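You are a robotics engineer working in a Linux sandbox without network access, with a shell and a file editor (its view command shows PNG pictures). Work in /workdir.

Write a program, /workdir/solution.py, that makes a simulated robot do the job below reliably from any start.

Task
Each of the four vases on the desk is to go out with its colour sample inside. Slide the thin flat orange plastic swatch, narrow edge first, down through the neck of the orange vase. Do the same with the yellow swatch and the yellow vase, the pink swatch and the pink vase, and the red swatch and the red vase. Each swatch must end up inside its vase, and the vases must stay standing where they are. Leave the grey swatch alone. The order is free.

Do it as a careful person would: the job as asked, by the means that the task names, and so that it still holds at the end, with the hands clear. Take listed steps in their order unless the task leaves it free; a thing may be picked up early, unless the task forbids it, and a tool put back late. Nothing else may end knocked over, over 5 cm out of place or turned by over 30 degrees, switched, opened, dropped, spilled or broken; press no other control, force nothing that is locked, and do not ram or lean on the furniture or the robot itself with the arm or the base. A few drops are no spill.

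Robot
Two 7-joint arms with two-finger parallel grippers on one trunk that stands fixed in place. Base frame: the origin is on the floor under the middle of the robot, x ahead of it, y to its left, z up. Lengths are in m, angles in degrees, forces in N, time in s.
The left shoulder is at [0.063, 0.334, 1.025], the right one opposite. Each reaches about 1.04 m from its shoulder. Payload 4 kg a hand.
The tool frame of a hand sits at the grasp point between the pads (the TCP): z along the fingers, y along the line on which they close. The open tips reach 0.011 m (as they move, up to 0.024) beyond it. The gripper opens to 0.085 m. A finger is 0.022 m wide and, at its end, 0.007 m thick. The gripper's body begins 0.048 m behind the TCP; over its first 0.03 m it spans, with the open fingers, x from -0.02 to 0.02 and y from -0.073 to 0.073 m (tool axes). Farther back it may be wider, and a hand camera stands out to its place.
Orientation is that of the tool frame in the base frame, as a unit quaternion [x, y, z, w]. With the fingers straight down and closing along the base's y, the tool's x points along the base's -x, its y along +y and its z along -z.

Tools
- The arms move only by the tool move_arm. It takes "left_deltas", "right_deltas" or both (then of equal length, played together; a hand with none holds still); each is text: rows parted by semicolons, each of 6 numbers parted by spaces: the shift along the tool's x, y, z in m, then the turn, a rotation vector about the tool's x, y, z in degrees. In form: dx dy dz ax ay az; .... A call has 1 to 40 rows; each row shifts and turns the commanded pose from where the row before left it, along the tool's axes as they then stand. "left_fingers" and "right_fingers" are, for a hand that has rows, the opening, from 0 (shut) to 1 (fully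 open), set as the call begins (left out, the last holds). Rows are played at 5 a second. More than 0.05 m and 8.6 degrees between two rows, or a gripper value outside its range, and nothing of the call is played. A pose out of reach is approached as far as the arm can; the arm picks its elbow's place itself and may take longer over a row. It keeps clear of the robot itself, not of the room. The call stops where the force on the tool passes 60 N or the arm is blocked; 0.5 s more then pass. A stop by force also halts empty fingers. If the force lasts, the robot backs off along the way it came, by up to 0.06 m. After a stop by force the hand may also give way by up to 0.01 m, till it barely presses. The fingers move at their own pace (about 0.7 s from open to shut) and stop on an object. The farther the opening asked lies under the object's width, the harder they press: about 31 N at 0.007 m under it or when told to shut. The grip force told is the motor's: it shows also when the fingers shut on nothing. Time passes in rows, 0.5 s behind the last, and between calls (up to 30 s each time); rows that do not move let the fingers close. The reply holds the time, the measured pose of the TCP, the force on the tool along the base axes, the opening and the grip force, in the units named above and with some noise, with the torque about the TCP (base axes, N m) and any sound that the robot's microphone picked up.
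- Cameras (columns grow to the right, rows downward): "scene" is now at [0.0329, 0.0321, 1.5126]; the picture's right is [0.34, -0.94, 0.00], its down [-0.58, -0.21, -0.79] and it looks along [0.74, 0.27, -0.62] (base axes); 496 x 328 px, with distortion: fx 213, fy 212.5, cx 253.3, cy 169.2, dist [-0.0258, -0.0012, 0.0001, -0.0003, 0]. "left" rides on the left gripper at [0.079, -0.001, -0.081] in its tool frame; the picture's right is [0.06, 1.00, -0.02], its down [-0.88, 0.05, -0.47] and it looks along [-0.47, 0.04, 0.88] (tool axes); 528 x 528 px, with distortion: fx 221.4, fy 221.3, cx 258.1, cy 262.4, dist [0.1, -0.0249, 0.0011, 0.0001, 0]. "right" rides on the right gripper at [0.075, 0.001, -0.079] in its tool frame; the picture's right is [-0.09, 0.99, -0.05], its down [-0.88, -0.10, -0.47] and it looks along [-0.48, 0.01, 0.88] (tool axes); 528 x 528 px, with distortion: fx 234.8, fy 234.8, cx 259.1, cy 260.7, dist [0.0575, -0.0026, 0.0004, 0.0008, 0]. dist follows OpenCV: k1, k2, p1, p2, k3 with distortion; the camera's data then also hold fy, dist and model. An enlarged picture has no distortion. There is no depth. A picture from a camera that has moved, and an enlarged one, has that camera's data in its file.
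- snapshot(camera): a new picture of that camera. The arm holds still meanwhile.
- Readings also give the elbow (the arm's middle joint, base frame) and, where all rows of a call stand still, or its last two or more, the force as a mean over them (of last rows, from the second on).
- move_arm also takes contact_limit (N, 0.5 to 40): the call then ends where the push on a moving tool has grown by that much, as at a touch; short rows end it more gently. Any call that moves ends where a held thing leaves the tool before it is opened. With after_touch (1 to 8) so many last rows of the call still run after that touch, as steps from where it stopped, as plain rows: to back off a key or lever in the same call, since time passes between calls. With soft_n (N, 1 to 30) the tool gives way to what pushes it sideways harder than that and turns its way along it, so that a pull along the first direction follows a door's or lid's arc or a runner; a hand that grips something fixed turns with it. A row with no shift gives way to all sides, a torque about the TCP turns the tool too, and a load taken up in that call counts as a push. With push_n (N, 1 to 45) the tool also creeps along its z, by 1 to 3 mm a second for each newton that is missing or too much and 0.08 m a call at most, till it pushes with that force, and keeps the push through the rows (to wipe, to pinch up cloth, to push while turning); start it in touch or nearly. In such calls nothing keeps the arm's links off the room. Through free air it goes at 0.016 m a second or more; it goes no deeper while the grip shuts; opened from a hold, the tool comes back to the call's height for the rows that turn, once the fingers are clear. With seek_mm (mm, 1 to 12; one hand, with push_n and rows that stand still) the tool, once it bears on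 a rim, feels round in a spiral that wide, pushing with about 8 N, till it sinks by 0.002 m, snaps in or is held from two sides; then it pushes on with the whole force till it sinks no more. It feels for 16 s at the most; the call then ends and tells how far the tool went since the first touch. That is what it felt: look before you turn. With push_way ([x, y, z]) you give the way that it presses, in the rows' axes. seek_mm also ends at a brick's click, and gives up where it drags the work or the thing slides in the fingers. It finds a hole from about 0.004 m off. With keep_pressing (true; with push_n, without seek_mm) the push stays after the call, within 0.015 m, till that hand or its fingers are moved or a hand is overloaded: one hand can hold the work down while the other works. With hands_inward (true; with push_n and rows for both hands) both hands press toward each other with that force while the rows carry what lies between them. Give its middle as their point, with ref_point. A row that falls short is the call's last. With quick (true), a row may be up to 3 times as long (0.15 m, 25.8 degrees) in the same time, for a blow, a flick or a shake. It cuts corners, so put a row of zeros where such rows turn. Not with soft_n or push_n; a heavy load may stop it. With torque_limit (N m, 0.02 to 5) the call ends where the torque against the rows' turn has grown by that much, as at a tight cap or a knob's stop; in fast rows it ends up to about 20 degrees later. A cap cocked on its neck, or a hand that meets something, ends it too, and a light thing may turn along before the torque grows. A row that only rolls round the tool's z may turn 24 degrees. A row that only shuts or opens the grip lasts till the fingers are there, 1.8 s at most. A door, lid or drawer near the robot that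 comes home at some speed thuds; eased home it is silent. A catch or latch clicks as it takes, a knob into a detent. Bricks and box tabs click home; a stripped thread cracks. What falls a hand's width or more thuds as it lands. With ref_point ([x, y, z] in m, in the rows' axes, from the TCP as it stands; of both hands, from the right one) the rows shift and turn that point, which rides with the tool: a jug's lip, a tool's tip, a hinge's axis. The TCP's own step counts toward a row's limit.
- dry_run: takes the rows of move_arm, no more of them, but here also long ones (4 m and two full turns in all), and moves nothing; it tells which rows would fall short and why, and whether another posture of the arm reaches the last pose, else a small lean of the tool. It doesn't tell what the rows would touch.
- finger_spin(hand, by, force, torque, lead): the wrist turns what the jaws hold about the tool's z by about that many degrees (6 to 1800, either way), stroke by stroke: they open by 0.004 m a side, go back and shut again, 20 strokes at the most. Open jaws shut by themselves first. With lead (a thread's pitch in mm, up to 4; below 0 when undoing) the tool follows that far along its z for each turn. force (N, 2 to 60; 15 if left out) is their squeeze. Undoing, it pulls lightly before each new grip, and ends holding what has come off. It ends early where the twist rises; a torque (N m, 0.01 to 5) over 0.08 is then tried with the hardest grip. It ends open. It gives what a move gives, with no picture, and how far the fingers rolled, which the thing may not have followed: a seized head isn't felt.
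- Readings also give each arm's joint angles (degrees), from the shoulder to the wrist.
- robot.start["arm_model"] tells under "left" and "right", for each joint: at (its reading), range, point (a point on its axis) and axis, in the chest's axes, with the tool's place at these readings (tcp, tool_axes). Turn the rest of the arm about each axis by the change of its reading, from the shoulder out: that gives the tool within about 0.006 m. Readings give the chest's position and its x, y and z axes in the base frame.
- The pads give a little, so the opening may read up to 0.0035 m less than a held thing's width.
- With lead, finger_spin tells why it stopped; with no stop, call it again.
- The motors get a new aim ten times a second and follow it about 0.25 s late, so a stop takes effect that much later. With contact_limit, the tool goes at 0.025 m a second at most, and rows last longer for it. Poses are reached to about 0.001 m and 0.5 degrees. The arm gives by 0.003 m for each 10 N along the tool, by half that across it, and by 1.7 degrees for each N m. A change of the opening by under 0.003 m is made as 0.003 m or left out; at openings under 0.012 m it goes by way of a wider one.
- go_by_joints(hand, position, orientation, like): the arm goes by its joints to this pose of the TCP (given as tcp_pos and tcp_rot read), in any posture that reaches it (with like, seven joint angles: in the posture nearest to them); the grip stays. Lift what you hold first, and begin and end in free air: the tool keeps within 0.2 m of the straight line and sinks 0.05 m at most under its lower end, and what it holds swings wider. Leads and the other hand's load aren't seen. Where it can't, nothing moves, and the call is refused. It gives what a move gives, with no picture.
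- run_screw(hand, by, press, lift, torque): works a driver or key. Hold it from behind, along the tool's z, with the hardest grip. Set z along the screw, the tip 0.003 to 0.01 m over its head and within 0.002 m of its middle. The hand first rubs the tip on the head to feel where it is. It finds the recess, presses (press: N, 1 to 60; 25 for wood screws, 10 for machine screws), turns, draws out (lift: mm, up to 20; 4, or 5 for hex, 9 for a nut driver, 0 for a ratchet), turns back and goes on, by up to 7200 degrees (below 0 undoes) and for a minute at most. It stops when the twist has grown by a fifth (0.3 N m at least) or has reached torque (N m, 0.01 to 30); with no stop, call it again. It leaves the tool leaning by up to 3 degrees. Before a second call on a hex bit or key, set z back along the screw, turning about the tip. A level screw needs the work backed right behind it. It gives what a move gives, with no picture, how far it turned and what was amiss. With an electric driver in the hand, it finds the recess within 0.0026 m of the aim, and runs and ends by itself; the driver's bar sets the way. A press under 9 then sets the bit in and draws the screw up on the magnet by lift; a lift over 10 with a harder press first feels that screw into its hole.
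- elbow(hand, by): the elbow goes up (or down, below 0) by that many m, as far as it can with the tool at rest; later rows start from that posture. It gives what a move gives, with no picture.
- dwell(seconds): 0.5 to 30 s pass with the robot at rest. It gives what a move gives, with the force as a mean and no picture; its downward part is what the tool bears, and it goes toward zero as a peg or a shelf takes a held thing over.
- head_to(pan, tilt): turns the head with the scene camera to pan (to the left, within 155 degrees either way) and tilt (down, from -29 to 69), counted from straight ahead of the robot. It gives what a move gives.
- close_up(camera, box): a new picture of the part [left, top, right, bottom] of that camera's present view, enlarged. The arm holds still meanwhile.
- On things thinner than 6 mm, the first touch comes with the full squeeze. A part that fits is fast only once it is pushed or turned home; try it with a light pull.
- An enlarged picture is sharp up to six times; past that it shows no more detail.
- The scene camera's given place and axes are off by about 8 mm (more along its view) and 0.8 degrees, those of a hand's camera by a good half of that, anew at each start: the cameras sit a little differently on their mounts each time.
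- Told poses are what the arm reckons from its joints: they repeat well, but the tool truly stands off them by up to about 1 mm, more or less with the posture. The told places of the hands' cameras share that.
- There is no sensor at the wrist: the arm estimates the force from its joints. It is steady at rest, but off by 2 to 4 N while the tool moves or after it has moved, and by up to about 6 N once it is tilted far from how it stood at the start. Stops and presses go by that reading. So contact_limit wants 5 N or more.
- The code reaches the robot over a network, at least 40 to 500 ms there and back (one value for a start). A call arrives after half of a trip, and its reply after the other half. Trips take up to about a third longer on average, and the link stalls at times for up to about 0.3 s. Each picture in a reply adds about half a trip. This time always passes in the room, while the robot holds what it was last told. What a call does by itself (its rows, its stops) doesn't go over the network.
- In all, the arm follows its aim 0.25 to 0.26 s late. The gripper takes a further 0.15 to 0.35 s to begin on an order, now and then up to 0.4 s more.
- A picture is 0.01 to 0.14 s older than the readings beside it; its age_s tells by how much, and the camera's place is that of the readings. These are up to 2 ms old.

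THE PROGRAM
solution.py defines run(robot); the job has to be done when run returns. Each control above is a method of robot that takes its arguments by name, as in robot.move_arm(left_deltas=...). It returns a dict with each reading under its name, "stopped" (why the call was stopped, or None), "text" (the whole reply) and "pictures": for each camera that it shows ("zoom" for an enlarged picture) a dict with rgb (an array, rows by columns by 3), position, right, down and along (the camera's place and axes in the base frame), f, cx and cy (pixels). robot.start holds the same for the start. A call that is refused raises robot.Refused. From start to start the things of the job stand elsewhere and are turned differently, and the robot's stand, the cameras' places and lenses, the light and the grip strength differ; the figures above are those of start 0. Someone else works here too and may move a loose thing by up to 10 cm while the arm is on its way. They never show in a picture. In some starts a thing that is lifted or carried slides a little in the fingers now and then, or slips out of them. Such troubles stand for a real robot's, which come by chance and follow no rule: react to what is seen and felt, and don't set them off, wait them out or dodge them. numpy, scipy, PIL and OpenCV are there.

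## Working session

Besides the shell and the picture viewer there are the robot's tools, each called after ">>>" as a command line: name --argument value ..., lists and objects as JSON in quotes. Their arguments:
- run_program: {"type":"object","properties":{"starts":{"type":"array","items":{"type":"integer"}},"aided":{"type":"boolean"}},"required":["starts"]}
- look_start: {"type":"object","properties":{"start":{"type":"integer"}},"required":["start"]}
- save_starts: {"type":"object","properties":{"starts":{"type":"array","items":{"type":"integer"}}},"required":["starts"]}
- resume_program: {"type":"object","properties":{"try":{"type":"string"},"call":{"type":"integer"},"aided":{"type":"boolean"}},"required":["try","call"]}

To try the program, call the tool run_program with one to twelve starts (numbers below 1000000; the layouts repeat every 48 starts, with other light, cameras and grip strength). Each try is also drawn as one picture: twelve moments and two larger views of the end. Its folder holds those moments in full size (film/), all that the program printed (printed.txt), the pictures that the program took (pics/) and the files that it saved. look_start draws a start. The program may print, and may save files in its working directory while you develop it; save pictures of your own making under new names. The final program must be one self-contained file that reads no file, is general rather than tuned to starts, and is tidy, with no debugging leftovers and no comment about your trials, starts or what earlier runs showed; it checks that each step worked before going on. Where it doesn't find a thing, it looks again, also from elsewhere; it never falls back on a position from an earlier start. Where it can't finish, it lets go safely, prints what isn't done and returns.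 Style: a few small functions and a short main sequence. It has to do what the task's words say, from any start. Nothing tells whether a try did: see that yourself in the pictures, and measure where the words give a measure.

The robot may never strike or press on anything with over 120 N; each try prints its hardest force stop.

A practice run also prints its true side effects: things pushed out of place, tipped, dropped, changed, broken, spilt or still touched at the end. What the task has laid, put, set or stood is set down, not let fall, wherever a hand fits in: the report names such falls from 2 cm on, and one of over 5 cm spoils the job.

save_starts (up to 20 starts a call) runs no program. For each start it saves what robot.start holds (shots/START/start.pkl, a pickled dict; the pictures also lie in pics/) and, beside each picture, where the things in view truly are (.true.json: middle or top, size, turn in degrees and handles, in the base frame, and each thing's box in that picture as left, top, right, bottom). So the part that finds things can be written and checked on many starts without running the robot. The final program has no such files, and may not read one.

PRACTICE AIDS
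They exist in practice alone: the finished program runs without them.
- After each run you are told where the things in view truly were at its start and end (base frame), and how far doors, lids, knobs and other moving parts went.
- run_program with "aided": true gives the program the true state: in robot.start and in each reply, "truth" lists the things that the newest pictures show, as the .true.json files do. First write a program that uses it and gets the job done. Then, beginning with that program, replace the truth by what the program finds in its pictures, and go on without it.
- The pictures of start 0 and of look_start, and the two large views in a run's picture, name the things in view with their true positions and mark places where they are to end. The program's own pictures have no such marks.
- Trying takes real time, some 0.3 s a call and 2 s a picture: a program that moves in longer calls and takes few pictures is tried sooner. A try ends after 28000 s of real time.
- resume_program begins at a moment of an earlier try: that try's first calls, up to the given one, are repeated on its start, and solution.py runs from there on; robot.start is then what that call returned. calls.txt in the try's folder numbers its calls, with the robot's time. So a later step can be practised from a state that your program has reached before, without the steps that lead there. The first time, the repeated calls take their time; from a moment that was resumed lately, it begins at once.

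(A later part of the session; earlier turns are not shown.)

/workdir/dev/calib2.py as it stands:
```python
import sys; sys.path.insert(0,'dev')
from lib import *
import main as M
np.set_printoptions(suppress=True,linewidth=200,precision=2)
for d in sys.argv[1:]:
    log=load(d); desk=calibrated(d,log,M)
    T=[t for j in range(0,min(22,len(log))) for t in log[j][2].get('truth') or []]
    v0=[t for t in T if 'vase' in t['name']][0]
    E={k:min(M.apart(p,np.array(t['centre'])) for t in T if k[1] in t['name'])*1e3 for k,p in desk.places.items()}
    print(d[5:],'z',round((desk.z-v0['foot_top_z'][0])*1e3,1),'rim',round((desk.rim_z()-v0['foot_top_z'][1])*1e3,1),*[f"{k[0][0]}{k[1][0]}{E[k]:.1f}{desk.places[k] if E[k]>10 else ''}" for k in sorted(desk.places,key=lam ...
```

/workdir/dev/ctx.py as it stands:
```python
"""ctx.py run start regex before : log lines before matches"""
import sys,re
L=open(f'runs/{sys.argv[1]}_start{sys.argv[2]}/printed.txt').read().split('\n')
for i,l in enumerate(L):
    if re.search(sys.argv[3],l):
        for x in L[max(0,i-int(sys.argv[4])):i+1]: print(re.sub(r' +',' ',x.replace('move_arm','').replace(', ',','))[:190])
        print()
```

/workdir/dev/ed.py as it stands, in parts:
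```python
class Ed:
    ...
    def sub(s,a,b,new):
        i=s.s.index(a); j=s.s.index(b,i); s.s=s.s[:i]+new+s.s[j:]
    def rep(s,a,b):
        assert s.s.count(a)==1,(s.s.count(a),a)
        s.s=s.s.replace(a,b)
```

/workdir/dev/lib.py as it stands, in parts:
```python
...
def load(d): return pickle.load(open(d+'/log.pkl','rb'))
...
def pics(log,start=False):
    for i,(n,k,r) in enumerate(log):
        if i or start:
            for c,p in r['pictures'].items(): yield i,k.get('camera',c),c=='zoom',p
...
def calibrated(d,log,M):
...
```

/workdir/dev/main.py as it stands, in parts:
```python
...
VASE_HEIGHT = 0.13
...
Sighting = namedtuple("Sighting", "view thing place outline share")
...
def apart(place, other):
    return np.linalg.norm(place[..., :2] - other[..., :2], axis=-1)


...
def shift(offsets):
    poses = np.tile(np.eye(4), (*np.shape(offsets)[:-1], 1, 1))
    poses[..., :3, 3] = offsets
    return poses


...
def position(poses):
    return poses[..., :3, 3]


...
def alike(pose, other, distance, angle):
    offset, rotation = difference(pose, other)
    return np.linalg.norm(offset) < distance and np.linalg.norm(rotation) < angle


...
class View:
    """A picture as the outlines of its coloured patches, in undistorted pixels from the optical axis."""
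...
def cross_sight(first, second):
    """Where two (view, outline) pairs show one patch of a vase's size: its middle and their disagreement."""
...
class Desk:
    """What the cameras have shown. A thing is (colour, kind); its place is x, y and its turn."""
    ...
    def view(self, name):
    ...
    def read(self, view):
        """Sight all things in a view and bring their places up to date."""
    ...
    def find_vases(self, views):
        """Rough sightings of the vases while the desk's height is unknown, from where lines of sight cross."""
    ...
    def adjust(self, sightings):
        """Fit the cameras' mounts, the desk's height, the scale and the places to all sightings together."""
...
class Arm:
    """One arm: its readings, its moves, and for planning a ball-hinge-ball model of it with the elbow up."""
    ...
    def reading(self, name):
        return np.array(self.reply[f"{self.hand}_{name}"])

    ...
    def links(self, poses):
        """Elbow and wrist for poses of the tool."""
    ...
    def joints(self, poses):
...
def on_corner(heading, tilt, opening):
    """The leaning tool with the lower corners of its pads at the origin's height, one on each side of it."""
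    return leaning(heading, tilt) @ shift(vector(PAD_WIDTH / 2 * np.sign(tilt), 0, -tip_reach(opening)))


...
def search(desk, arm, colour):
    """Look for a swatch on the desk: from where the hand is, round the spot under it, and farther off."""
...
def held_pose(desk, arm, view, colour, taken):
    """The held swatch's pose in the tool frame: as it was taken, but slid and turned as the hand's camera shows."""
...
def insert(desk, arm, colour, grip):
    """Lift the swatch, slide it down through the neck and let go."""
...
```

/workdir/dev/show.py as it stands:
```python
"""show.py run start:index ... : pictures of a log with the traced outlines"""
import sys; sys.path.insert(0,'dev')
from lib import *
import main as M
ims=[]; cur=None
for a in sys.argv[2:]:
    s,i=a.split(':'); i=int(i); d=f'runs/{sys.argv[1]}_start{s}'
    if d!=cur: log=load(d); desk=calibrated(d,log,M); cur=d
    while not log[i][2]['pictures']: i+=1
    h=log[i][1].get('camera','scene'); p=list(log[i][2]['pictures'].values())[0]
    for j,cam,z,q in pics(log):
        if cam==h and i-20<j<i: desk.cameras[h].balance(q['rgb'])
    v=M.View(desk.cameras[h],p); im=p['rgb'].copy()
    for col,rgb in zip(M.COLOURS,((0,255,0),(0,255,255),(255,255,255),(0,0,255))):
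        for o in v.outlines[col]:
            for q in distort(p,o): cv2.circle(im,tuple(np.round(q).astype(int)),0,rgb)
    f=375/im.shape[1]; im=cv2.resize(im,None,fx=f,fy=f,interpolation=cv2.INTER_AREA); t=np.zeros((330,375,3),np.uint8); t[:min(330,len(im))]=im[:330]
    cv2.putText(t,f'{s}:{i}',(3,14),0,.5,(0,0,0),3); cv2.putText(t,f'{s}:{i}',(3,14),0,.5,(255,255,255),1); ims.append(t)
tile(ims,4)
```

View /workdir/runs/013_start6/film.png

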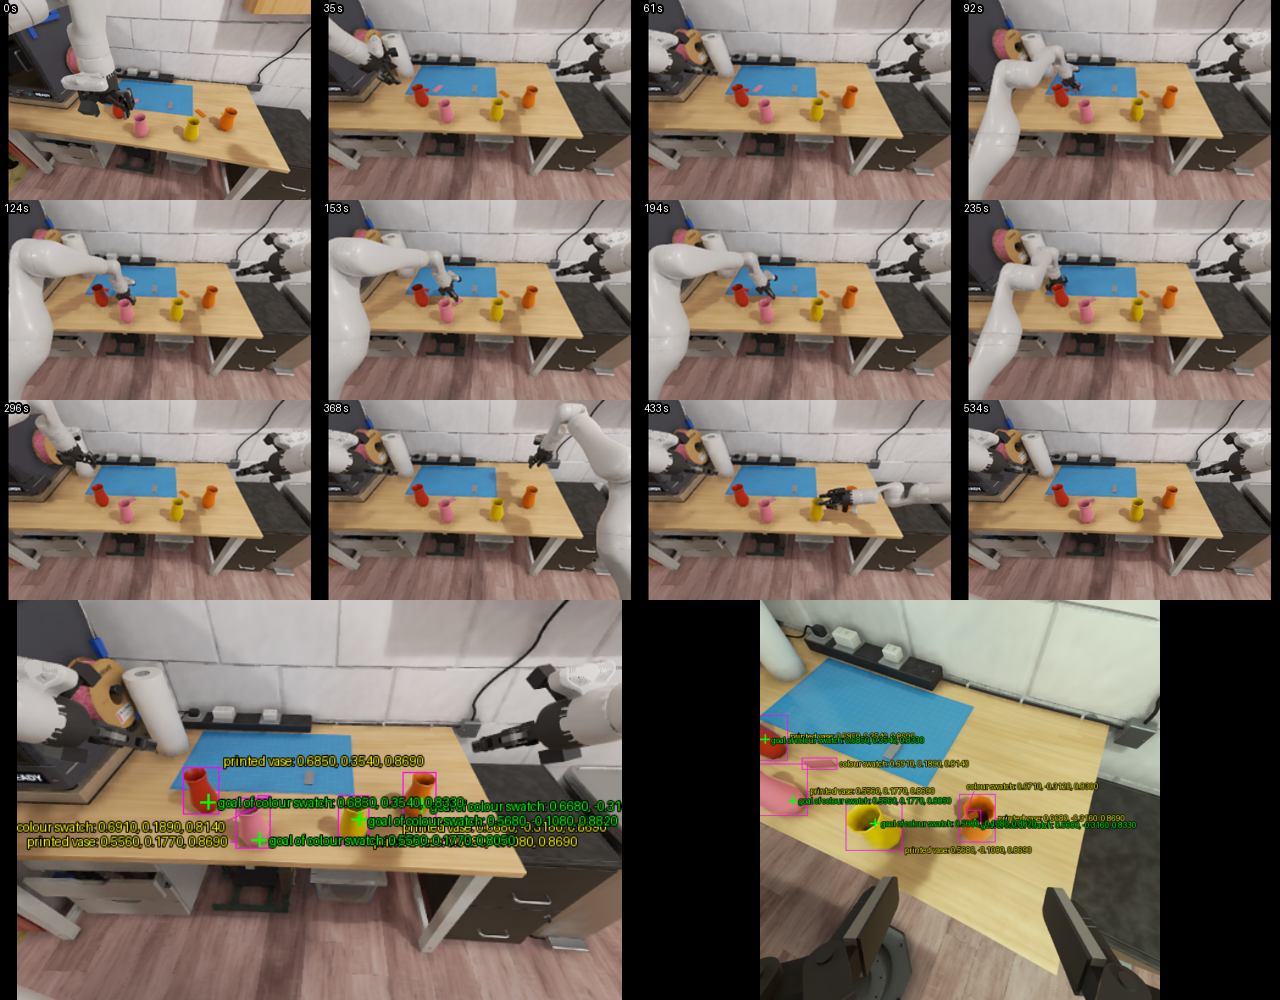

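```bash
cd /workdir && export OMP_NUM_THREADS=1 && python3 dev/calib2.py runs/013_start* | cut -c1-220; python3 dev/ctx.py 013 6 "held thing left" 4 | cut -c1-150; python3 dev/show.py 013 6:29 6:39 6:69 6:79 6:255 6:266 6:268 6:272
```

```text
013_start11 z 0.4 rim -0.2 ys1.2 os0.8 gs0.6 ps0.5 rs0.3 ov1.1 yv0.9 pv0.5 rv0.5
013_start15 z -0.1 rim -1.8 ys2.7 os1.9 gs0.9 ps1.5 rs2.3 ov2.7 yv1.5 pv1.7 rv2.1
013_start16 z -0.1 rim 0.2 ys2.3 os2.2 gs0.9 ps1.2 rs0.9 ov2.2 yv0.9 pv0.4 rv0.7
013_start17 z -0.4 rim -0.1 ys0.9 os1.1 gs0.6 ps0.6 rs0.6 ov0.5 yv0.6 pv0.2 rv0.3
013_start19 z 0.5 rim 0.5 ys1.4 os0.4 gs1.2 ps1.1 rs1.7 ov1.2 yv0.1 pv0.8 rv0.9
013_start20 z -0.2 rim 0.7 ys2.0 os1.4 gs0.9 ps0.2 rs1.0 ov1.5 yv1.2 pv0.5 rv1.3
013_start21 z 15.6 rim 13.9 ys5.5 os6.0 gs199.0[  0.87  -0.1  173.22] ps204.6[ 0.74  0.05 39.61] rs12.1[  0.88   0.22 169.66] ov4.1 yv4.5 pv6.6 rv14.8[   0.76    0.29 -237.11]
013_start23 z 1.2 rim 0.5 ys1.5 os1.2 gs1.2 ps1.0 rs2.0 ov1.5 yv1.8 pv0.6 rv0.8
013_start24 z 0.0 rim 0.2 ys0.5 os0.3 gs0.7 ps1.0 rs1.1 ov0.2 yv0.2 pv0.5 rv0.7
013_start6 z 0.4 rim -0.1 ys1.1 os1.3 gs1.5 ps1.6 rs1.8 ov0.4 yv0.8 pv0.5 rv1.2
013_start7 z 0.0 rim 0.7 ys0.6 os0.5 gs0.6 ps0.8 rs0.9 ov0.1 yv1.4 pv0.2 rv0.7
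013_start9 z 1.4 rim 0.9 ys0.4 os0.9 gs216.6[0.9  0.11 5.08] ps2.0 rs3.1 ov0.6 yv1.1 pv1.3 rv2.1
 #33 t=89.3 l [0.8116,0.3002,0.824] [ 1 64 6 41 -14 62 35] w 0.0492 F [-1.3,0.0,0.7] n 22 stopped in row 10 (left hand): the force on the tool changed
 #34 t=90.3 l [0.8119,0.2993,0.8262] [ 1 64 6 42 -14 62 34] w 0.0492 F [-1.2,-0.5,0.1] n 2 
 #35 t=92.2 l [0.8119,0.2993,0.8264] [ 1 64 6 42 -14 62 34] w 0.0328 F [-1.0,0.8,0.7] n 2 
 #36 t=94.8 l [0.7818,0.2998,1.0202] [ 1 54 6 27 -12 86 30] w 0.0328 F [-1.7,0.5,-0.1] n 6 
 #37 t=98.6 l [0.6432,0.2174,1.0345] [ 0 38 8 61 -33 83 -33] w 0.0216 F [-0.6,-1.9,-0.5] n 25 stopped in row 16 (left hand): the held thing left the t

 #73 t=155.1 l [0.682,0.1511,0.8325] [ 8 49 -8 74 -4 45 40] w 0.0492 F [-1.6,-1.2,1.5] n 2 
 #74 t=158.1 l [0.682,0.152,0.821] [ 7 50 -8 74 -4 44 40] w 0.0492 F [-2.5,-1.8,2.6] n 22 stopped in row 12 (left hand): the force on the tool changed
 #75 t=159.1 l [0.6811,0.1511,0.8238] [ 7 50 -9 74 -4 44 40] w 0.0492 F [0.0,-1.6,0.3] n 2 
 #76 t=161.2 l [0.6811,0.151,0.8239] [ 7 50 -9 74 -4 44 40] w 0.0328 F [0.2,-1.6,0.3] n 2 
 #77 t=162.8 l [0.6815,0.1498,0.9938] [ 7 41 -9 59 -3 68 37] w 0.0236 F [-0.2,-1.2,0.6] n 6 stopped in row 5 (left hand): the held thing left the tool

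 #258 t=473.3 l [0.6976,0.2021,0.8317] [ 4 49 0 76 -22 43 61] w 0.0492 F [-1.0,0.0,1.1] n 2 
 #259 t=476.5 l [0.6976,0.2025,0.8217] [ 4 49 0 77 -22 42 61] w 0.0492 F [-1.0,1.0,0.9] n 22 stopped in row 13 (left hand): the force on the tool chan
 #260 t=477.5 l [0.6968,0.2013,0.8236] [ 5 49 0 77 -22 42 61] w 0.0492 F [-1.0,1.3,0.7] n 2 
 #261 t=479.4 l [0.6967,0.2013,0.8237] [ 5 49 0 77 -22 42 61] w 0.0328 F [-0.7,1.2,0.8] n 2 
 #262 t=481.2 l [0.697,0.2013,1.004] [ 6 39 3 62 -17 66 52] w 0.0216 F [-0.8,0.2,1.3] n 6 stopped in row 5 (left hand): the held thing left the tool; 
```

View /tmp/m.png

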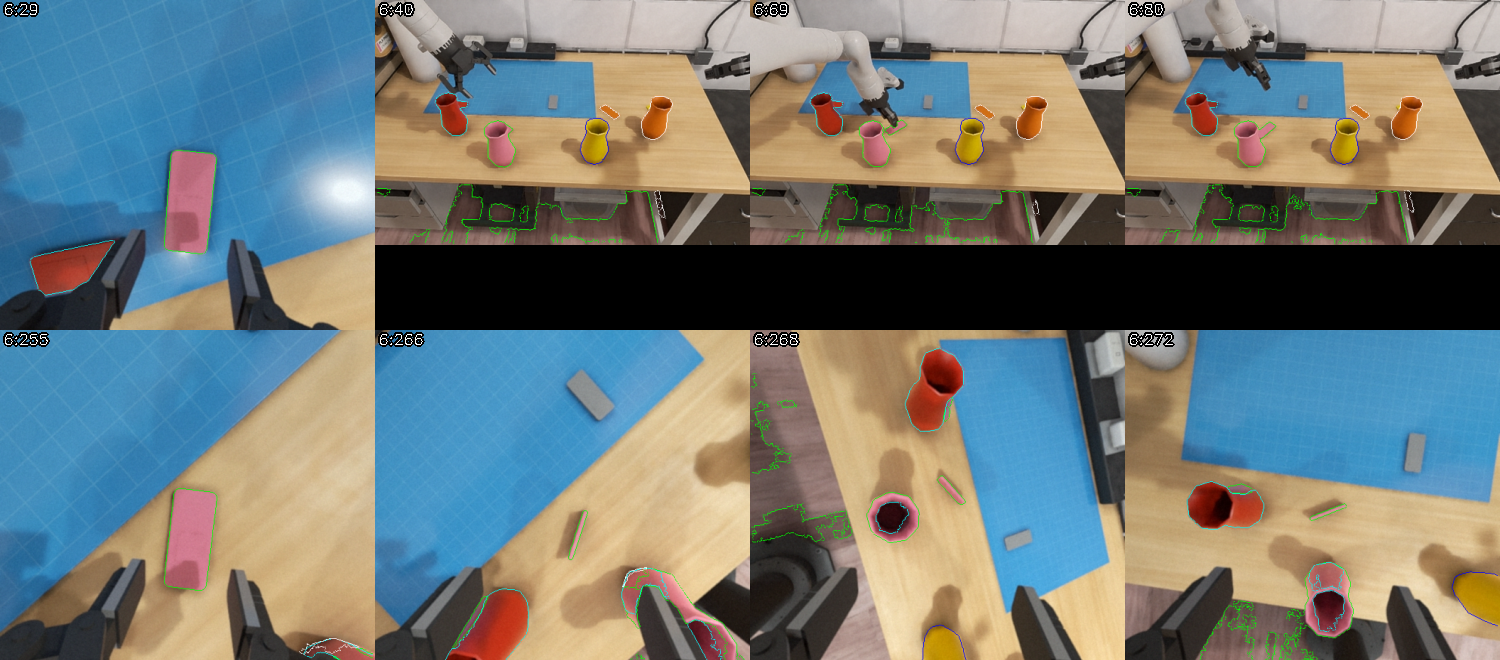

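```bash
cd /workdir && cat > dev/slips.py <<'E'
import glob,re,sys
from collections import Counter
n=Counter(); k=Counter()
for f in sorted(glob.glob('runs/0*_start*/printed.txt')):
    if f[5:8]<sys.argv[1]: continue
    L=open(f).read().split('\n'); plan=''; out=[]
    for i,l in enumerate(L):
        if l.startswith('PLAN'):
            plan=l.split()
            if plan[3]=='insert': n[plan[-1]]+=1
        if 'held thing left' in l and l.startswith('  #'):
            m=re.search(r't=([\d.]+).* w ([\d.]+).* n (\d+) stopped in row (\d+)',l)
            out.append(f'{plan[1][0]} {plan[3][:5]} t{plan[-1]} @{m[1]} row {m[4]}/{m[3]}' if plan else m[1])
            if plan and plan[3]=='insert': k[plan[-1]]+=1
    if out: print(f[5:-12],' | '.join(out))
print({t:(k[t],n[t]) for t in sorted(n)})
E
python3 dev/slips.py 000
```

```text
Traceback (most recent call last):
  File "/workdir/dev/slips.py", line 13, in <module>
    out.append(f'{plan[1][0]} {plan[3][:5]} t{plan[-1]} @{m[1]} row {m[4]}/{m[3]}' if plan else m[1])
                                                                                                ~^^^
TypeError: 'NoneType' object is not subscriptable
```

```bash
cd /workdir && python3 dev/slips.py 009; grep -c "held thing left" runs/00*_start*/printed.txt | grep -v ":0" | tr '\n' ' '; ls -d runs/00* | wc -l; grep -h "held thing left" runs/00*_start*/printed.txt | cut -c1-170
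```

```text
runs/009_start0/printed.txt:2 runs/009_start13/printed.txt:5 runs/009_start3/printed.txt:3 25
  #92 t=190.2 move_arm l [0.7381, 0.55, 0.9749] [-18  50  -1  44   0  71   2] w 0.0207 F [-0.3, 1.4, -0.6]  stopped in row 5 (left hand): the held thing left the tool; th
  #128 t=244.7 move_arm r [0.8609, -0.3415, 0.8269] [  9  65  18  44  -6  49 -24] w 0.0633 F [-0.9, -2.0, 0.2]  stopped in row 4 (right hand): the held thing left the too
  #91 t=184.2 go_by_joints l [0.6798, 0.3659, 0.9935] [20 44  1 73 54 73 69] w 0.0192 F [0.7, -2.2, -1.1] ('like', [8, 55, 28, 33, -27, 75, 13]) stopped (left hand): the 
  #189 t=350.1 move_arm l [0.8301, 0.229, 0.9985] [ 11  54   1  34   9  69 -24] w 0.0183 F [-0.1, -1.3, -0.6]  stopped in row 4 (left hand): the held thing left the tool;
  #213 t=390.0 go_by_joints l [0.6889, 0.3427, 0.9347] [  7  66  -1  20  19 108  55] w 0.0189 F [0.8, -5.8, -1.8] ('like', [30, 41, 0, 89, 65, 57, 65]) stopped (left hand
red: the arm did not arrive (stopped (left hand): the held thing left the tool; the commanded pose is now the measured one)
  #274 t=487.5 move_arm l [0.5811, 0.343, 0.8916] [  18   34    4   99   38   46 -103] w 0.0171 F [0.3, -2.6, -0.9]  stopped in row 7 (left hand): the held thing left the
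  #96 t=191.8 move_arm l [0.8112, 0.5316, 0.9121] [-18  60   0  36  -7  65  21] w 0.0216 F [-0.9, 0.2, -0.7]  stopped in row 7 (left hand): the held thing left the tool; 
  #357 t=618.8 move_arm l [0.8469, 0.5177, 0.8965] [-16  62  -1  36  -7  58  18] w 0.0216 F [-1.9, 0.1, -0.2]  stopped in row 5 (left hand): the held thing left the tool;
  #405 t=704.1 move_arm r [0.8288, -0.3066, 0.912] [-18  67 -28  32  -7  70  70] w 0.0209 F [-2.0, 0.9, 2.6]  stopped in row 6 (right hand): the held thing left the tool;Traceback (most recent call last):
  File "/workdir/dev/slips.py", line 13, in <module>
    out.append(f'{plan[1][0]} {plan[3][:5]} t{plan[-1]} @{m[1]} row {m[4]}/{m[3]}' if plan else m[1])
                                                                                                ~^^^
TypeError: 'NoneType' object is not subscriptable
```

```bash
cd /workdir && python3 dev/slips.py 010; for s in 0 3 13; do echo; grep -E "^PLAN|held thing left" runs/009_start$s/printed.txt | grep -B1 "#.*held thing" | grep PLAN | cut -c1-120; done; ls -d runs/00* | tr '\n' ' '
```

```text
010_start0 r final t0.048 @144.8 row 6/25 | o final t0.048 @314.6 row 6/6
010_start12 r shift t0.079 @206.7 row 18/37
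010_start13 p final t0.044 @96.4 row 9/25
010_start3 r shift t0.055 @157.8 row 2/32 | r shift t0.055 @188.4 row 2/14 | y final t0.046 @378.4 row 5/6 | y shift t0.068 @405.2 row 1/2
012_start1 y inser t15 @360.1 row 6/6
012_start14 y inser t25 @420.3 row 5/7
012_start5 o inser t25 @271.1 row 6/6
013_start19 y inser t30 @353.6 row 20/33
013_start6 p inser t15 @98.6 row 16/25 | p inser t15 @162.8 row 5/6 | p inser t20 @481.2 row 5/6
{'15': (3, 30), '20': (1, 17), '25': (2, 12), '30': (1, 29), '35': (0, 9), '40': (0, 4), '45': (0, 2)}



runs/003_start0 runs/004_start0 runs/005_start0 runs/006_start17 runs/007_start17 runs/008_start0 runs/008_start10 runs/008_start12 runs/008_start13 runs/008_start14 runs/008_start18 runs/008_start20 runs/008_start22 runs/008_start24 runs/008_start28 runs/008_start3 runs/008_start8 runs/009_start0 runs/009_start10 runs/009_start13 runs/009_start18 runs/009_start22 runs/009_start28 runs/009_start3 runs/009_start8 
```

```bash
cd /workdir && export OMP_NUM_THREADS=1 && python3 dev/show.py 013 16:115 16:121 16:146 16:150 21:6 21:7 21:8 21:10 21:12 21:14 21:17 21:21
```

```text
(no output)
```

View /tmp/m.png

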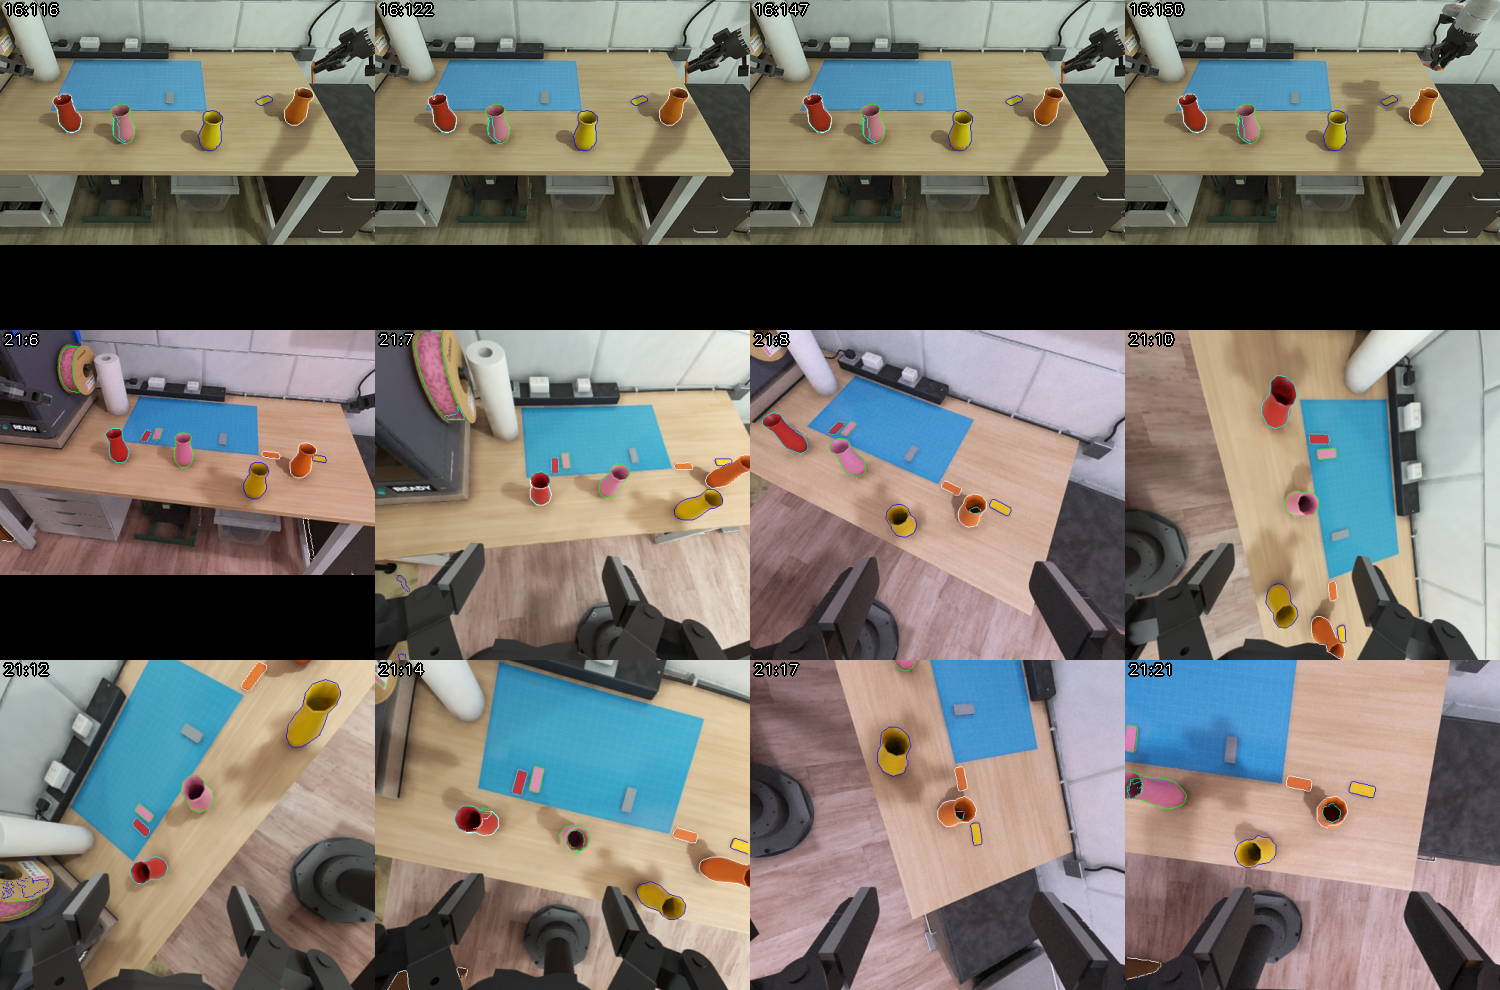

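```bash
cd /workdir && export OMP_NUM_THREADS=1 && cat > /tmp/a.py <<'E'
import sys; sys.path.insert(0,'dev')
from lib import *
import main as M
np.set_printoptions(suppress=True,linewidth=200,precision=3)
log=load('runs/013_start21'); desk=M.Desk(None)
V=[M.View(desk.cameras[cam],p) for i,cam,zoom,p in list(pics(log))[:9]]
def st(t): print(t,round(desk.z,4),round(desk.scale,3),{k[0][0]+k[1][0]:v[:2] for k,v in desk.places.items()},[c.mount_error for c in desk.cameras.values()])
S=desk.find_vases(V[:3]); st('find'); print([(s.thing[0],V.index(s.view),len(s.outline)) for s in S])
desk.adjust(S); st('adj')
S=[]
for i,v in enumerate(V):
    s=desk.read(v); S+=s; print(i,[(x.thing[0][0]+x.thing[1][0],*np.round(x.place[:2],3).tolist(),round(float(x.share),2)) for x in s])
desk.adjust(S); st('adj2')
print([t['foot_top_z'] for t in log[0][2]['truth'] if 'vase' in t['name']][:1])
E
python3 /tmp/a.py; python3 dev/show.py 013 16:117 16:123 16:148 16:154
```

```text
find 0.6893 1.0 {'pv': array([0.944, 0.48 ]), 'rv': array([1.035, 0.429]), 'ov': array([ 0.722, -0.381]), 'yv': array([ 0.61 , -0.187])} [array([0., 0., 0., 0., 0., 0.]), array([0., 0., 0., 0., 0., 0.]), array([0., 0., 0., 0., 0., 0.])]
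[('pink', 0, 149), ('pink', 1, 286), ('red', 0, 111), ('red', 2, 41), ('orange', 0, 115), ('orange', 2, 118), ('yellow', 0, 121), ('yellow', 2, 124)]
adj 0.8204 0.897 {'pv': array([1.078, 0.515]), 'rv': array([0.69 , 0.225]), 'ov': array([ 0.652, -0.381]), 'yv': array([ 0.566, -0.219])} [array([ 0.038, -0.068, -0.004, -0.041,  0.013, -0.034]), array([-0.001, -0.003,  0.025,  0.007,  0.   ,  0.022]), array([-0.002,  0.004, -0.05 , -0.014, -0.001, -0.006])]
0 [('pv', 0.68, 0.006, 0.96), ('rv', 0.69, 0.225, 0.96), ('ov', 0.652, -0.381, 0.99), ('yv', 0.566, -0.219, 1.0)]
1 []
2 [('pv', 0.69, 0.001, 1.0), ('rv', 0.704, 0.219, 0.91), ('ov', 0.652, -0.381, 0.92), ('yv', 0.566, -0.219, 1.03), ('ps', 0.828, 0.108, 0.86), ('rs', 0.815, 0.151, 0.78), ('os', 0.73, -0.304, 0.95), ('ys', 0.718, -0.463, 1.03), ('gs', 0.807, -0.136, 0.85)]
3 []
4 []
5 [('ps', 0.746, 0.064, 0.78)]
6 [('ov', 0.665, -0.371, 0.94), ('yv', 0.579, -0.21, 1.02), ('os', 0.744, -0.295, 0.98), ('ys', 0.732, -0.454, 1.02), ('gs', 0.822, -0.127, 0.92)]
7 [('ov', 0.655, -0.362, 0.94), ('yv', 0.57, -0.201, 1.03), ('os', 0.733, -0.283, 0.96), ('ys', 0.721, -0.441, 0.98), ('gs', 0.811, -0.114, 0.9)]
8 [('pv', 0.728, 0.017, 0.75), ('ov', 0.689, -0.37, 0.88), ('yv', 0.601, -0.207, 0.99), ('os', 0.767, -0.292, 0.98), ('ys', 0.754, -0.452, 1.03), ('gs', 0.844, -0.123, 0.96)]
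adj2 0.7286 0.979 {'pv': array([0.744, 0.054]), 'rv': array([0.756, 0.294]), 'ov': array([ 0.698, -0.37 ]), 'yv': array([ 0.604, -0.192]), 'ps': array([0.741, 0.052]), 'rs': array([0.879, 0.218]), 'os': array([ 0.785, -0.285]), 'ys': array([ 0.771, -0.46 ]), 'gs': array([ 0.871, -0.099])} [array([ 0.003, -0.001,  0.001,  0.004,  0.009,  0.001]), array([-0., -0.,  0.,  0., -0., -0.]), array([-0.003,  0.001, -0.   , -0.001, -0.006, -0.001])]
[[0.713, 0.842]]
```

View /tmp/m.png

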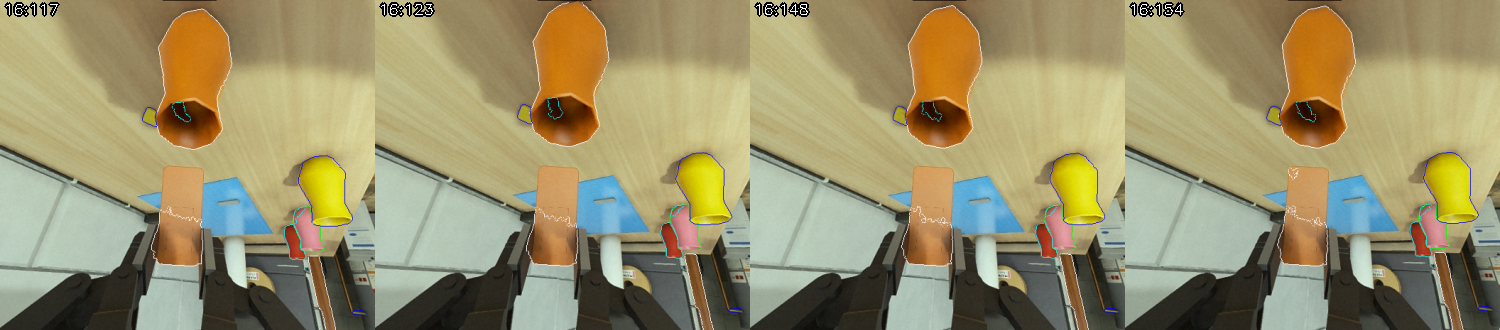

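```bash
cd /workdir && export OMP_NUM_THREADS=1 && cat > dev/held.py <<'E'
"""held.py dirs... : held-pose estimates from logs"""
import sys,re; sys.path.insert(0,'dev')
from lib import *
import main as M
class R: pass
fit=M.View.fit
def spy(s,*a,**k):
    spy.last=fit(s,*a,**k); return spy.last
M.View.fit=spy
def cases(d):
    log=load(d); desk=calibrated(d,log,M); r=R(); r.start=log[0][2]; seen=set()
    for l in open(d+'/printed.txt'):
        m=re.match(r'  #(\d+)',l)
        if m: i=int(m[1])+2
        if l.startswith('PLAN'): first=True
        m=re.match(r'  HELD (\w+) tilt (\d+)',l)
        if m and first:
            first=False
            c,t=m[1],int(m[2]); h=log[i][1]['camera']; arm=M.Arm(r,h); arm.reply=log[i-2][2]
            v=M.View(desk.cameras[h],log[i][2]['pictures'][h])
            pose=M.shift([M.END*M.LENGTH*desk.scale-M.THICKNESS,0,0])@M.on_corner(0,t,M.WIDTH*desk.scale)
            yield desk,arm,v,c,np.linalg.inv(pose),i,log[i][2]['pictures'][h]
if __name__=='__main__':
  for d in sys.argv[1:]:
    out=[]
    for desk,arm,v,c,taken,i,p in cases(d):
        M.held_pose(desk,arm,v,c,taken); x,_,share=spy.last
        out.append(f'{c[0]}#{i} a{x[0]*1e3:.0f} p{x[2]:.0f} y{x[3]:.0f} s{share:.2f}')
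    print(d[5:],' | '.join(out),flush=True)
E
cat > /tmp/e.py <<'E'
from ed import Ed
with Ed() as e:
    e.rep('''"""The edge of each patch, to a fraction of a pixel, but not where the picture's border cuts it."""''',
          '''"""The edge of each patch, to a fraction of a pixel, but not where it only fades or the picture ends."""''')
    e.rep("""                yield (edge + outward * (filled.sum(1, keepdims=True) / 2 - 3))[clear]""",
"""                sharp = abs(across[:, 0] - across[:, -1]) > 0.25 * abs(across[:, 0])
                yield (edge + outward * (filled.sum(1, keepdims=True) / 2 - 3))[clear & sharp]""")
    e.sub('''    def find_vases(self, views):''','''    def adjust(self, sightings):''','''    def find_vases(self, views):
        """Rough sightings of the vases, and the desk's height, from the level at which most lines of sight cross."""
        crossings = [(*cross_sight(*zip(pair, outlines)), colour, list(zip(pair, outlines)))
                     for colour in COLOURS for pair in itertools.combinations(views, 2)
                     for outlines in itertools.product(*(view.outlines[colour] for view in pair))]
        levels = np.array([middle[2] for middle, error, *_ in crossings if error < 0.04])
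        level = max(levels, key=lambda z: np.exp(-((levels - z) / 0.03) ** 2).sum(), default=0)
        sightings, self.places, self.z = [], {}, level - VASE_HEIGHT / 2
        for middle, error, colour, patches in sorted(crossings, key=lambda crossing: crossing[1] + abs(crossing[0][2] - level)):
            thing, place = (colour, "vase"), middle * [1, 1, 0]
            if max(error, abs(middle[2] - level)) < 0.04 and all(other != thing and apart(place, there) > 0.05
                                                                 for other, there in self.places.items()):
                self.places[thing] = place
                sightings += [Sighting(view, thing, place, outline, 1) for view, outline in patches]
        return sightings

''')
E
cat dev/ed.py; PYTHONPATH=dev python3 /tmp/e.py; grep -n "def adjust" dev/main.py; cat > dev/ov.py <<'E'
"""ov.py dirs : accuracy of the overview"""
import sys; sys.path.insert(0,'dev')
from lib import *
import main as M
for d in sys.argv[1:]:
    log=load(d); desk=M.Desk(None)
    V=[M.View(desk.cameras[cam],p) for i,cam,zoom,p in list(pics(log))[:3]]
    T=[t for j in range(0,min(22,len(log))) for t in log[j][2].get('truth') or [] if 'vase' in t['name']]
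    def st(): return f"z{(desk.z-T[0]['foot_top_z'][0])*1e3:.0f} "+' '.join(f"{min(M.apart(p,np.array(t['centre'])) for t in T)*1e3:.0f}" for p in desk.places.values())
    S=desk.find_vases(V); a=st(); desk.adjust(S); print(d[5:],a,'->',st(),flush=True)
E
python3 dev/ov.py runs/01[023]_start*
```

```text
class Ed:
    def __init__(s,p='dev/main.py'): s.p=p; s.s=open(p).read()
    def __enter__(s): return s
    def __exit__(s,t,*a):
        if t is None: open(s.p,'w').write(s.s)
    def sub(s,a,b,new):
        i=s.s.index(a); j=s.s.index(b,i); s.s=s.s[:i]+new+s.s[j:]
    def rep(s,a,b):
        assert s.s.count(a)==1,(s.s.count(a),a)
        s.s=s.s.replace(a,b)
393:    def adjust(self, sightings):
010_start0 z19 7 4 9 -> z-3 3 4 2
010_start12 z-0 6 3 11 5 -> z3 6 2 6 2
010_start13 z10 7 4 5 10 -> z9 3 3 3 3
010_start28 z-11 16 6 4 -> z-13 5 3 2
010_start3 z2 14 14 21 18 -> z-18 11 8 13 8
012_start1 z26 3 2 3 9 -> z-11 4 1 10 8
012_start13 z10 7 4 5 11 -> z11 3 4 4 3
012_start14 z10 5 3 12 32 -> z-7 2 2 3 2
012_start18 z3 3 4 4 11 -> z6 2 1 3 6
012_start2 z-11 7 13 16 6 -> z-7 2 4 6 4
012_start22 z17 1 21 25 -> z-3 7 7 5
012_start4 z17 7 9 13 8 -> z18 4 7 5 4
012_start5 z14 4 6 2 7 -> z3 2 3 3 3
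013_start11 z-1 0 4 2 17 -> z-4 3 5 3 3
013_start15 z13 8 9 5 8 -> z-8 4 4 2 5
013_start16 z13 5 8 5 13 -> z-6 3 2 1 2
013_start17 z-16 21 13 6 -> z-9 8 5 4
013_start19 z5 7 23 8 8 -> z-12 5 1 1 6
013_start20 z-1 14 12 8 6 -> z0 5 4 5 5
013_start21 z-2 12 3 9 2 -> z4 4 6 5 6
013_start23 z5 1 2 5 6 -> z-4 4 2 1 4
013_start24 z17 11 11 3 5 -> z-2 7 5 5 6
013_start6 z-2 33 14 22 9 -> z-8 2 7 4 6
013_start7 z-10 18 24 28 16 -> z-11 3 1 4 4
013_start9 z3 13 14 7 13 -> z-9 11 12 6 2
```

```bash
cd /workdir && export OMP_NUM_THREADS=1 && cat > dev/elbow.py <<'E'
import sys,glob; sys.path.insert(0,'dev')
import lib, numpy as np, main as M
class R: pass
for d in sorted(glob.glob(f'runs/{sys.argv[1]}_start*')):
    L=lib.load(d); r=R(); r.start=L[0][2]; A={h:M.Arm(r,h) for h in('left','right')}; out=[]; J=[]; short=0
    for i,(n,k,r) in enumerate(L):
        if n!='move_arm': continue
        h='left' if 'left_deltas' in k else 'right'; a=A[h]; a.reply=r; J.append(abs(a.reading('joint angles'))); short+='out of reach' in r['text']
        if k.get('contact_limit') in (6,7): out.append(round(100*np.linalg.norm(a.links(a.pose)[0]-a.reading('elbow'))))
    print(d[5:],'elbow off cm',*out[:14],'| max joints',np.max(J,0).round().astype(int),'short',short)
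print(A['left'].limits)
E
python3 dev/elbow.py 013; python3 dev/drift.py 013 sync | cut -c1-200 | head -5
```

```text
013_start11 elbow off cm 0 6 1 1 2 3 1 1 4 1 12 9 | max joints [ 76  79  56 118  96  80 140] short 0
013_start15 elbow off cm 6 2 3 1 7 4 3 0 1 1 2 | max joints [ 64  77  47 107  78  85 118] short 0
013_start16 elbow off cm 3 1 3 0 1 1 1 2 2 4 | max joints [ 53  78  36 107  84  96 131] short 0
013_start17 elbow off cm 5 4 4 1 5 23 1 25 | max joints [ 91  80  63 115 116  78 119] short 0
013_start19 elbow off cm 4 11 11 12 0 2 4 0 8 6 3 5 7 8 | max joints [ 89  83  87 114 103 100 130] short 0
013_start20 elbow off cm 3 5 4 4 7 1 2 2 10 27 | max joints [ 61  78  63 118 107  95 129] short 0
013_start21 elbow off cm 0 0 10 17 16 2 2 6 6 5 1 0 1 2 | max joints [ 76 112 133 118  97  95 156] short 0
013_start23 elbow off cm 2 3 4 11 5 2 5 0 3 3 3 4 1 4 | max joints [ 82  83  52 112 102  93 109] short 0
013_start24 elbow off cm 1 1 5 1 1 1 7 5 7 18 | max joints [146  72 138 114  84  89 114] short 0
013_start6 elbow off cm 1 1 3 3 3 4 1 2 4 2 1 7 8 5 | max joints [176  73 124 108  92 102 114] short 1
013_start7 elbow off cm 3 2 7 8 1 5 4 5 2 2 2 9 | max joints [ 69  79  49 107  73  86 113] short 0
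013_start9 elbow off cm 2 5 2 0 3 2 2 3 3 3 0 20 | max joints [ 73  80  55 107  98  94 116] short 0
[175. 126. 175. 145. 175. 117. 175.]
013_start11 down 0.4/-0.0/0.5 0.2/0.1/0.3 0.2/-1.2/0.4 0.3/-0.3/0.4 0.5/-0.6/0.4 0.3/0.1/0.2 0.2/0.5/0.2 0.1/0.2/0.4 | in 0.3/0.5/0.1 0.1/-0.5/0.3 0.6/0.3/0.3 0.4/-0.7/0.2
013_start15 down 0.6/-0.0/0.2 1.1/0.4/0.3 0.8/-0.2/0.5 0.5/-0.8/0.4 1.0/0.0/0.4 1.1/0.3/0.2 0.4/-0.1/0.4 | in 0.5/-0.1/0.3 0.1/0.1/0.3 0.8/0.3/0.3 0.3/-0.2/0.3
013_start16 down 0.7/0.1/0.2 0.4/0.8/0.3 0.5/0.6/0.1 1.0/-2.4/0.4 0.1/-0.1/0.4 0.3/0.3/0.4 | in 0.8/-0.2/0.2 0.9/-0.3/0.5 0.6/0.5/0.3 0.5/-0.6/0.4
013_start17 down 0.7/0.7/0.5 0.6/-0.7/0.1 0.2/0.3/0.4 0.4/0.0/0.2 | in 0.7/-0.5/0.2 0.2/-0.6/0.1 0.4/0.3/0.2 0.7/-0.0/0.1
013_start19 down 0.7/-0.2/0.4 0.5/0.7/0.3 0.8/0.4/0.3 0.8/-0.3/0.3 0.6/-0.2/0.2 0.7/0.7/0.2 0.3/0.4/0.1 0.6/0.1/0.3 | in 0.1/-0.4/0.1 0.3/0.4/0.3 0.5/0.4/0.4 0.4/-0.4/0.4
```

```bash
cd /workdir && export OMP_NUM_THREADS=1 && cat > /tmp/a.py <<'E'
import sys,glob; sys.path.insert(0,'dev')
import lib, numpy as np, main as M
from scipy.spatial.transform import Rotation as Ro
class R: pass
def fk(m,q):
    p=np.array(m['tcp'])
    for j in range(6,-1,-1):
        c=np.array(m['point'][j]); p=c+Ro.from_rotvec(np.array(m['axis'][j])*(q[j]-m['at'][j]),True).apply(p-c)
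    return p+[0,0,1.025]
for d in sorted(glob.glob(f'runs/01[23]_start*')):
    L=lib.load(d); r=R(); r.start=L[0][2]; A={h:M.Arm(r,h) for h in('left','right')}; out=[]
    for i,(n,k,r) in enumerate(L):
        if n!='move_arm' or i<8: continue
        h='left' if 'left_deltas' in k else 'right'; a=A[h]; a.reply=r
        if M.alike(a.pose,a.home,.01,3):
            like=a.joints(a.home)*[-a.side,1,a.side,1,a.side,1,a.side]; q=a.reading('joint angles')
            P=np.array([fk(L[0][2]['arm_model'][h],x) for x in np.linspace(q,like,11)])-M.position(a.home)
            w=P[np.argmax(np.linalg.norm(P,axis=1))]
            if np.linalg.norm(w)>.04: out.append(f'{h[0]}{q[:3].round().astype(int)}{(w*100).round().astype(int)}')
    if out: print(d[5:],*out)
print(like)
E
python3 /tmp/a.py
```

```text
012_start1 l[118  12 152][ 2  2 -7]
013_start21 r[ -75   53 -133][ -8   7 -19]
013_start24 r[-146   11 -132][ 1  0 -7]
013_start6 r[-131   15 -124][ 1  0 -8] l[112 -60  38][-15  -4   4]
[-20.71142302  -8.73070536  -0.         106.35361474 -35.16671283
  50.15723356  53.83574014]
```

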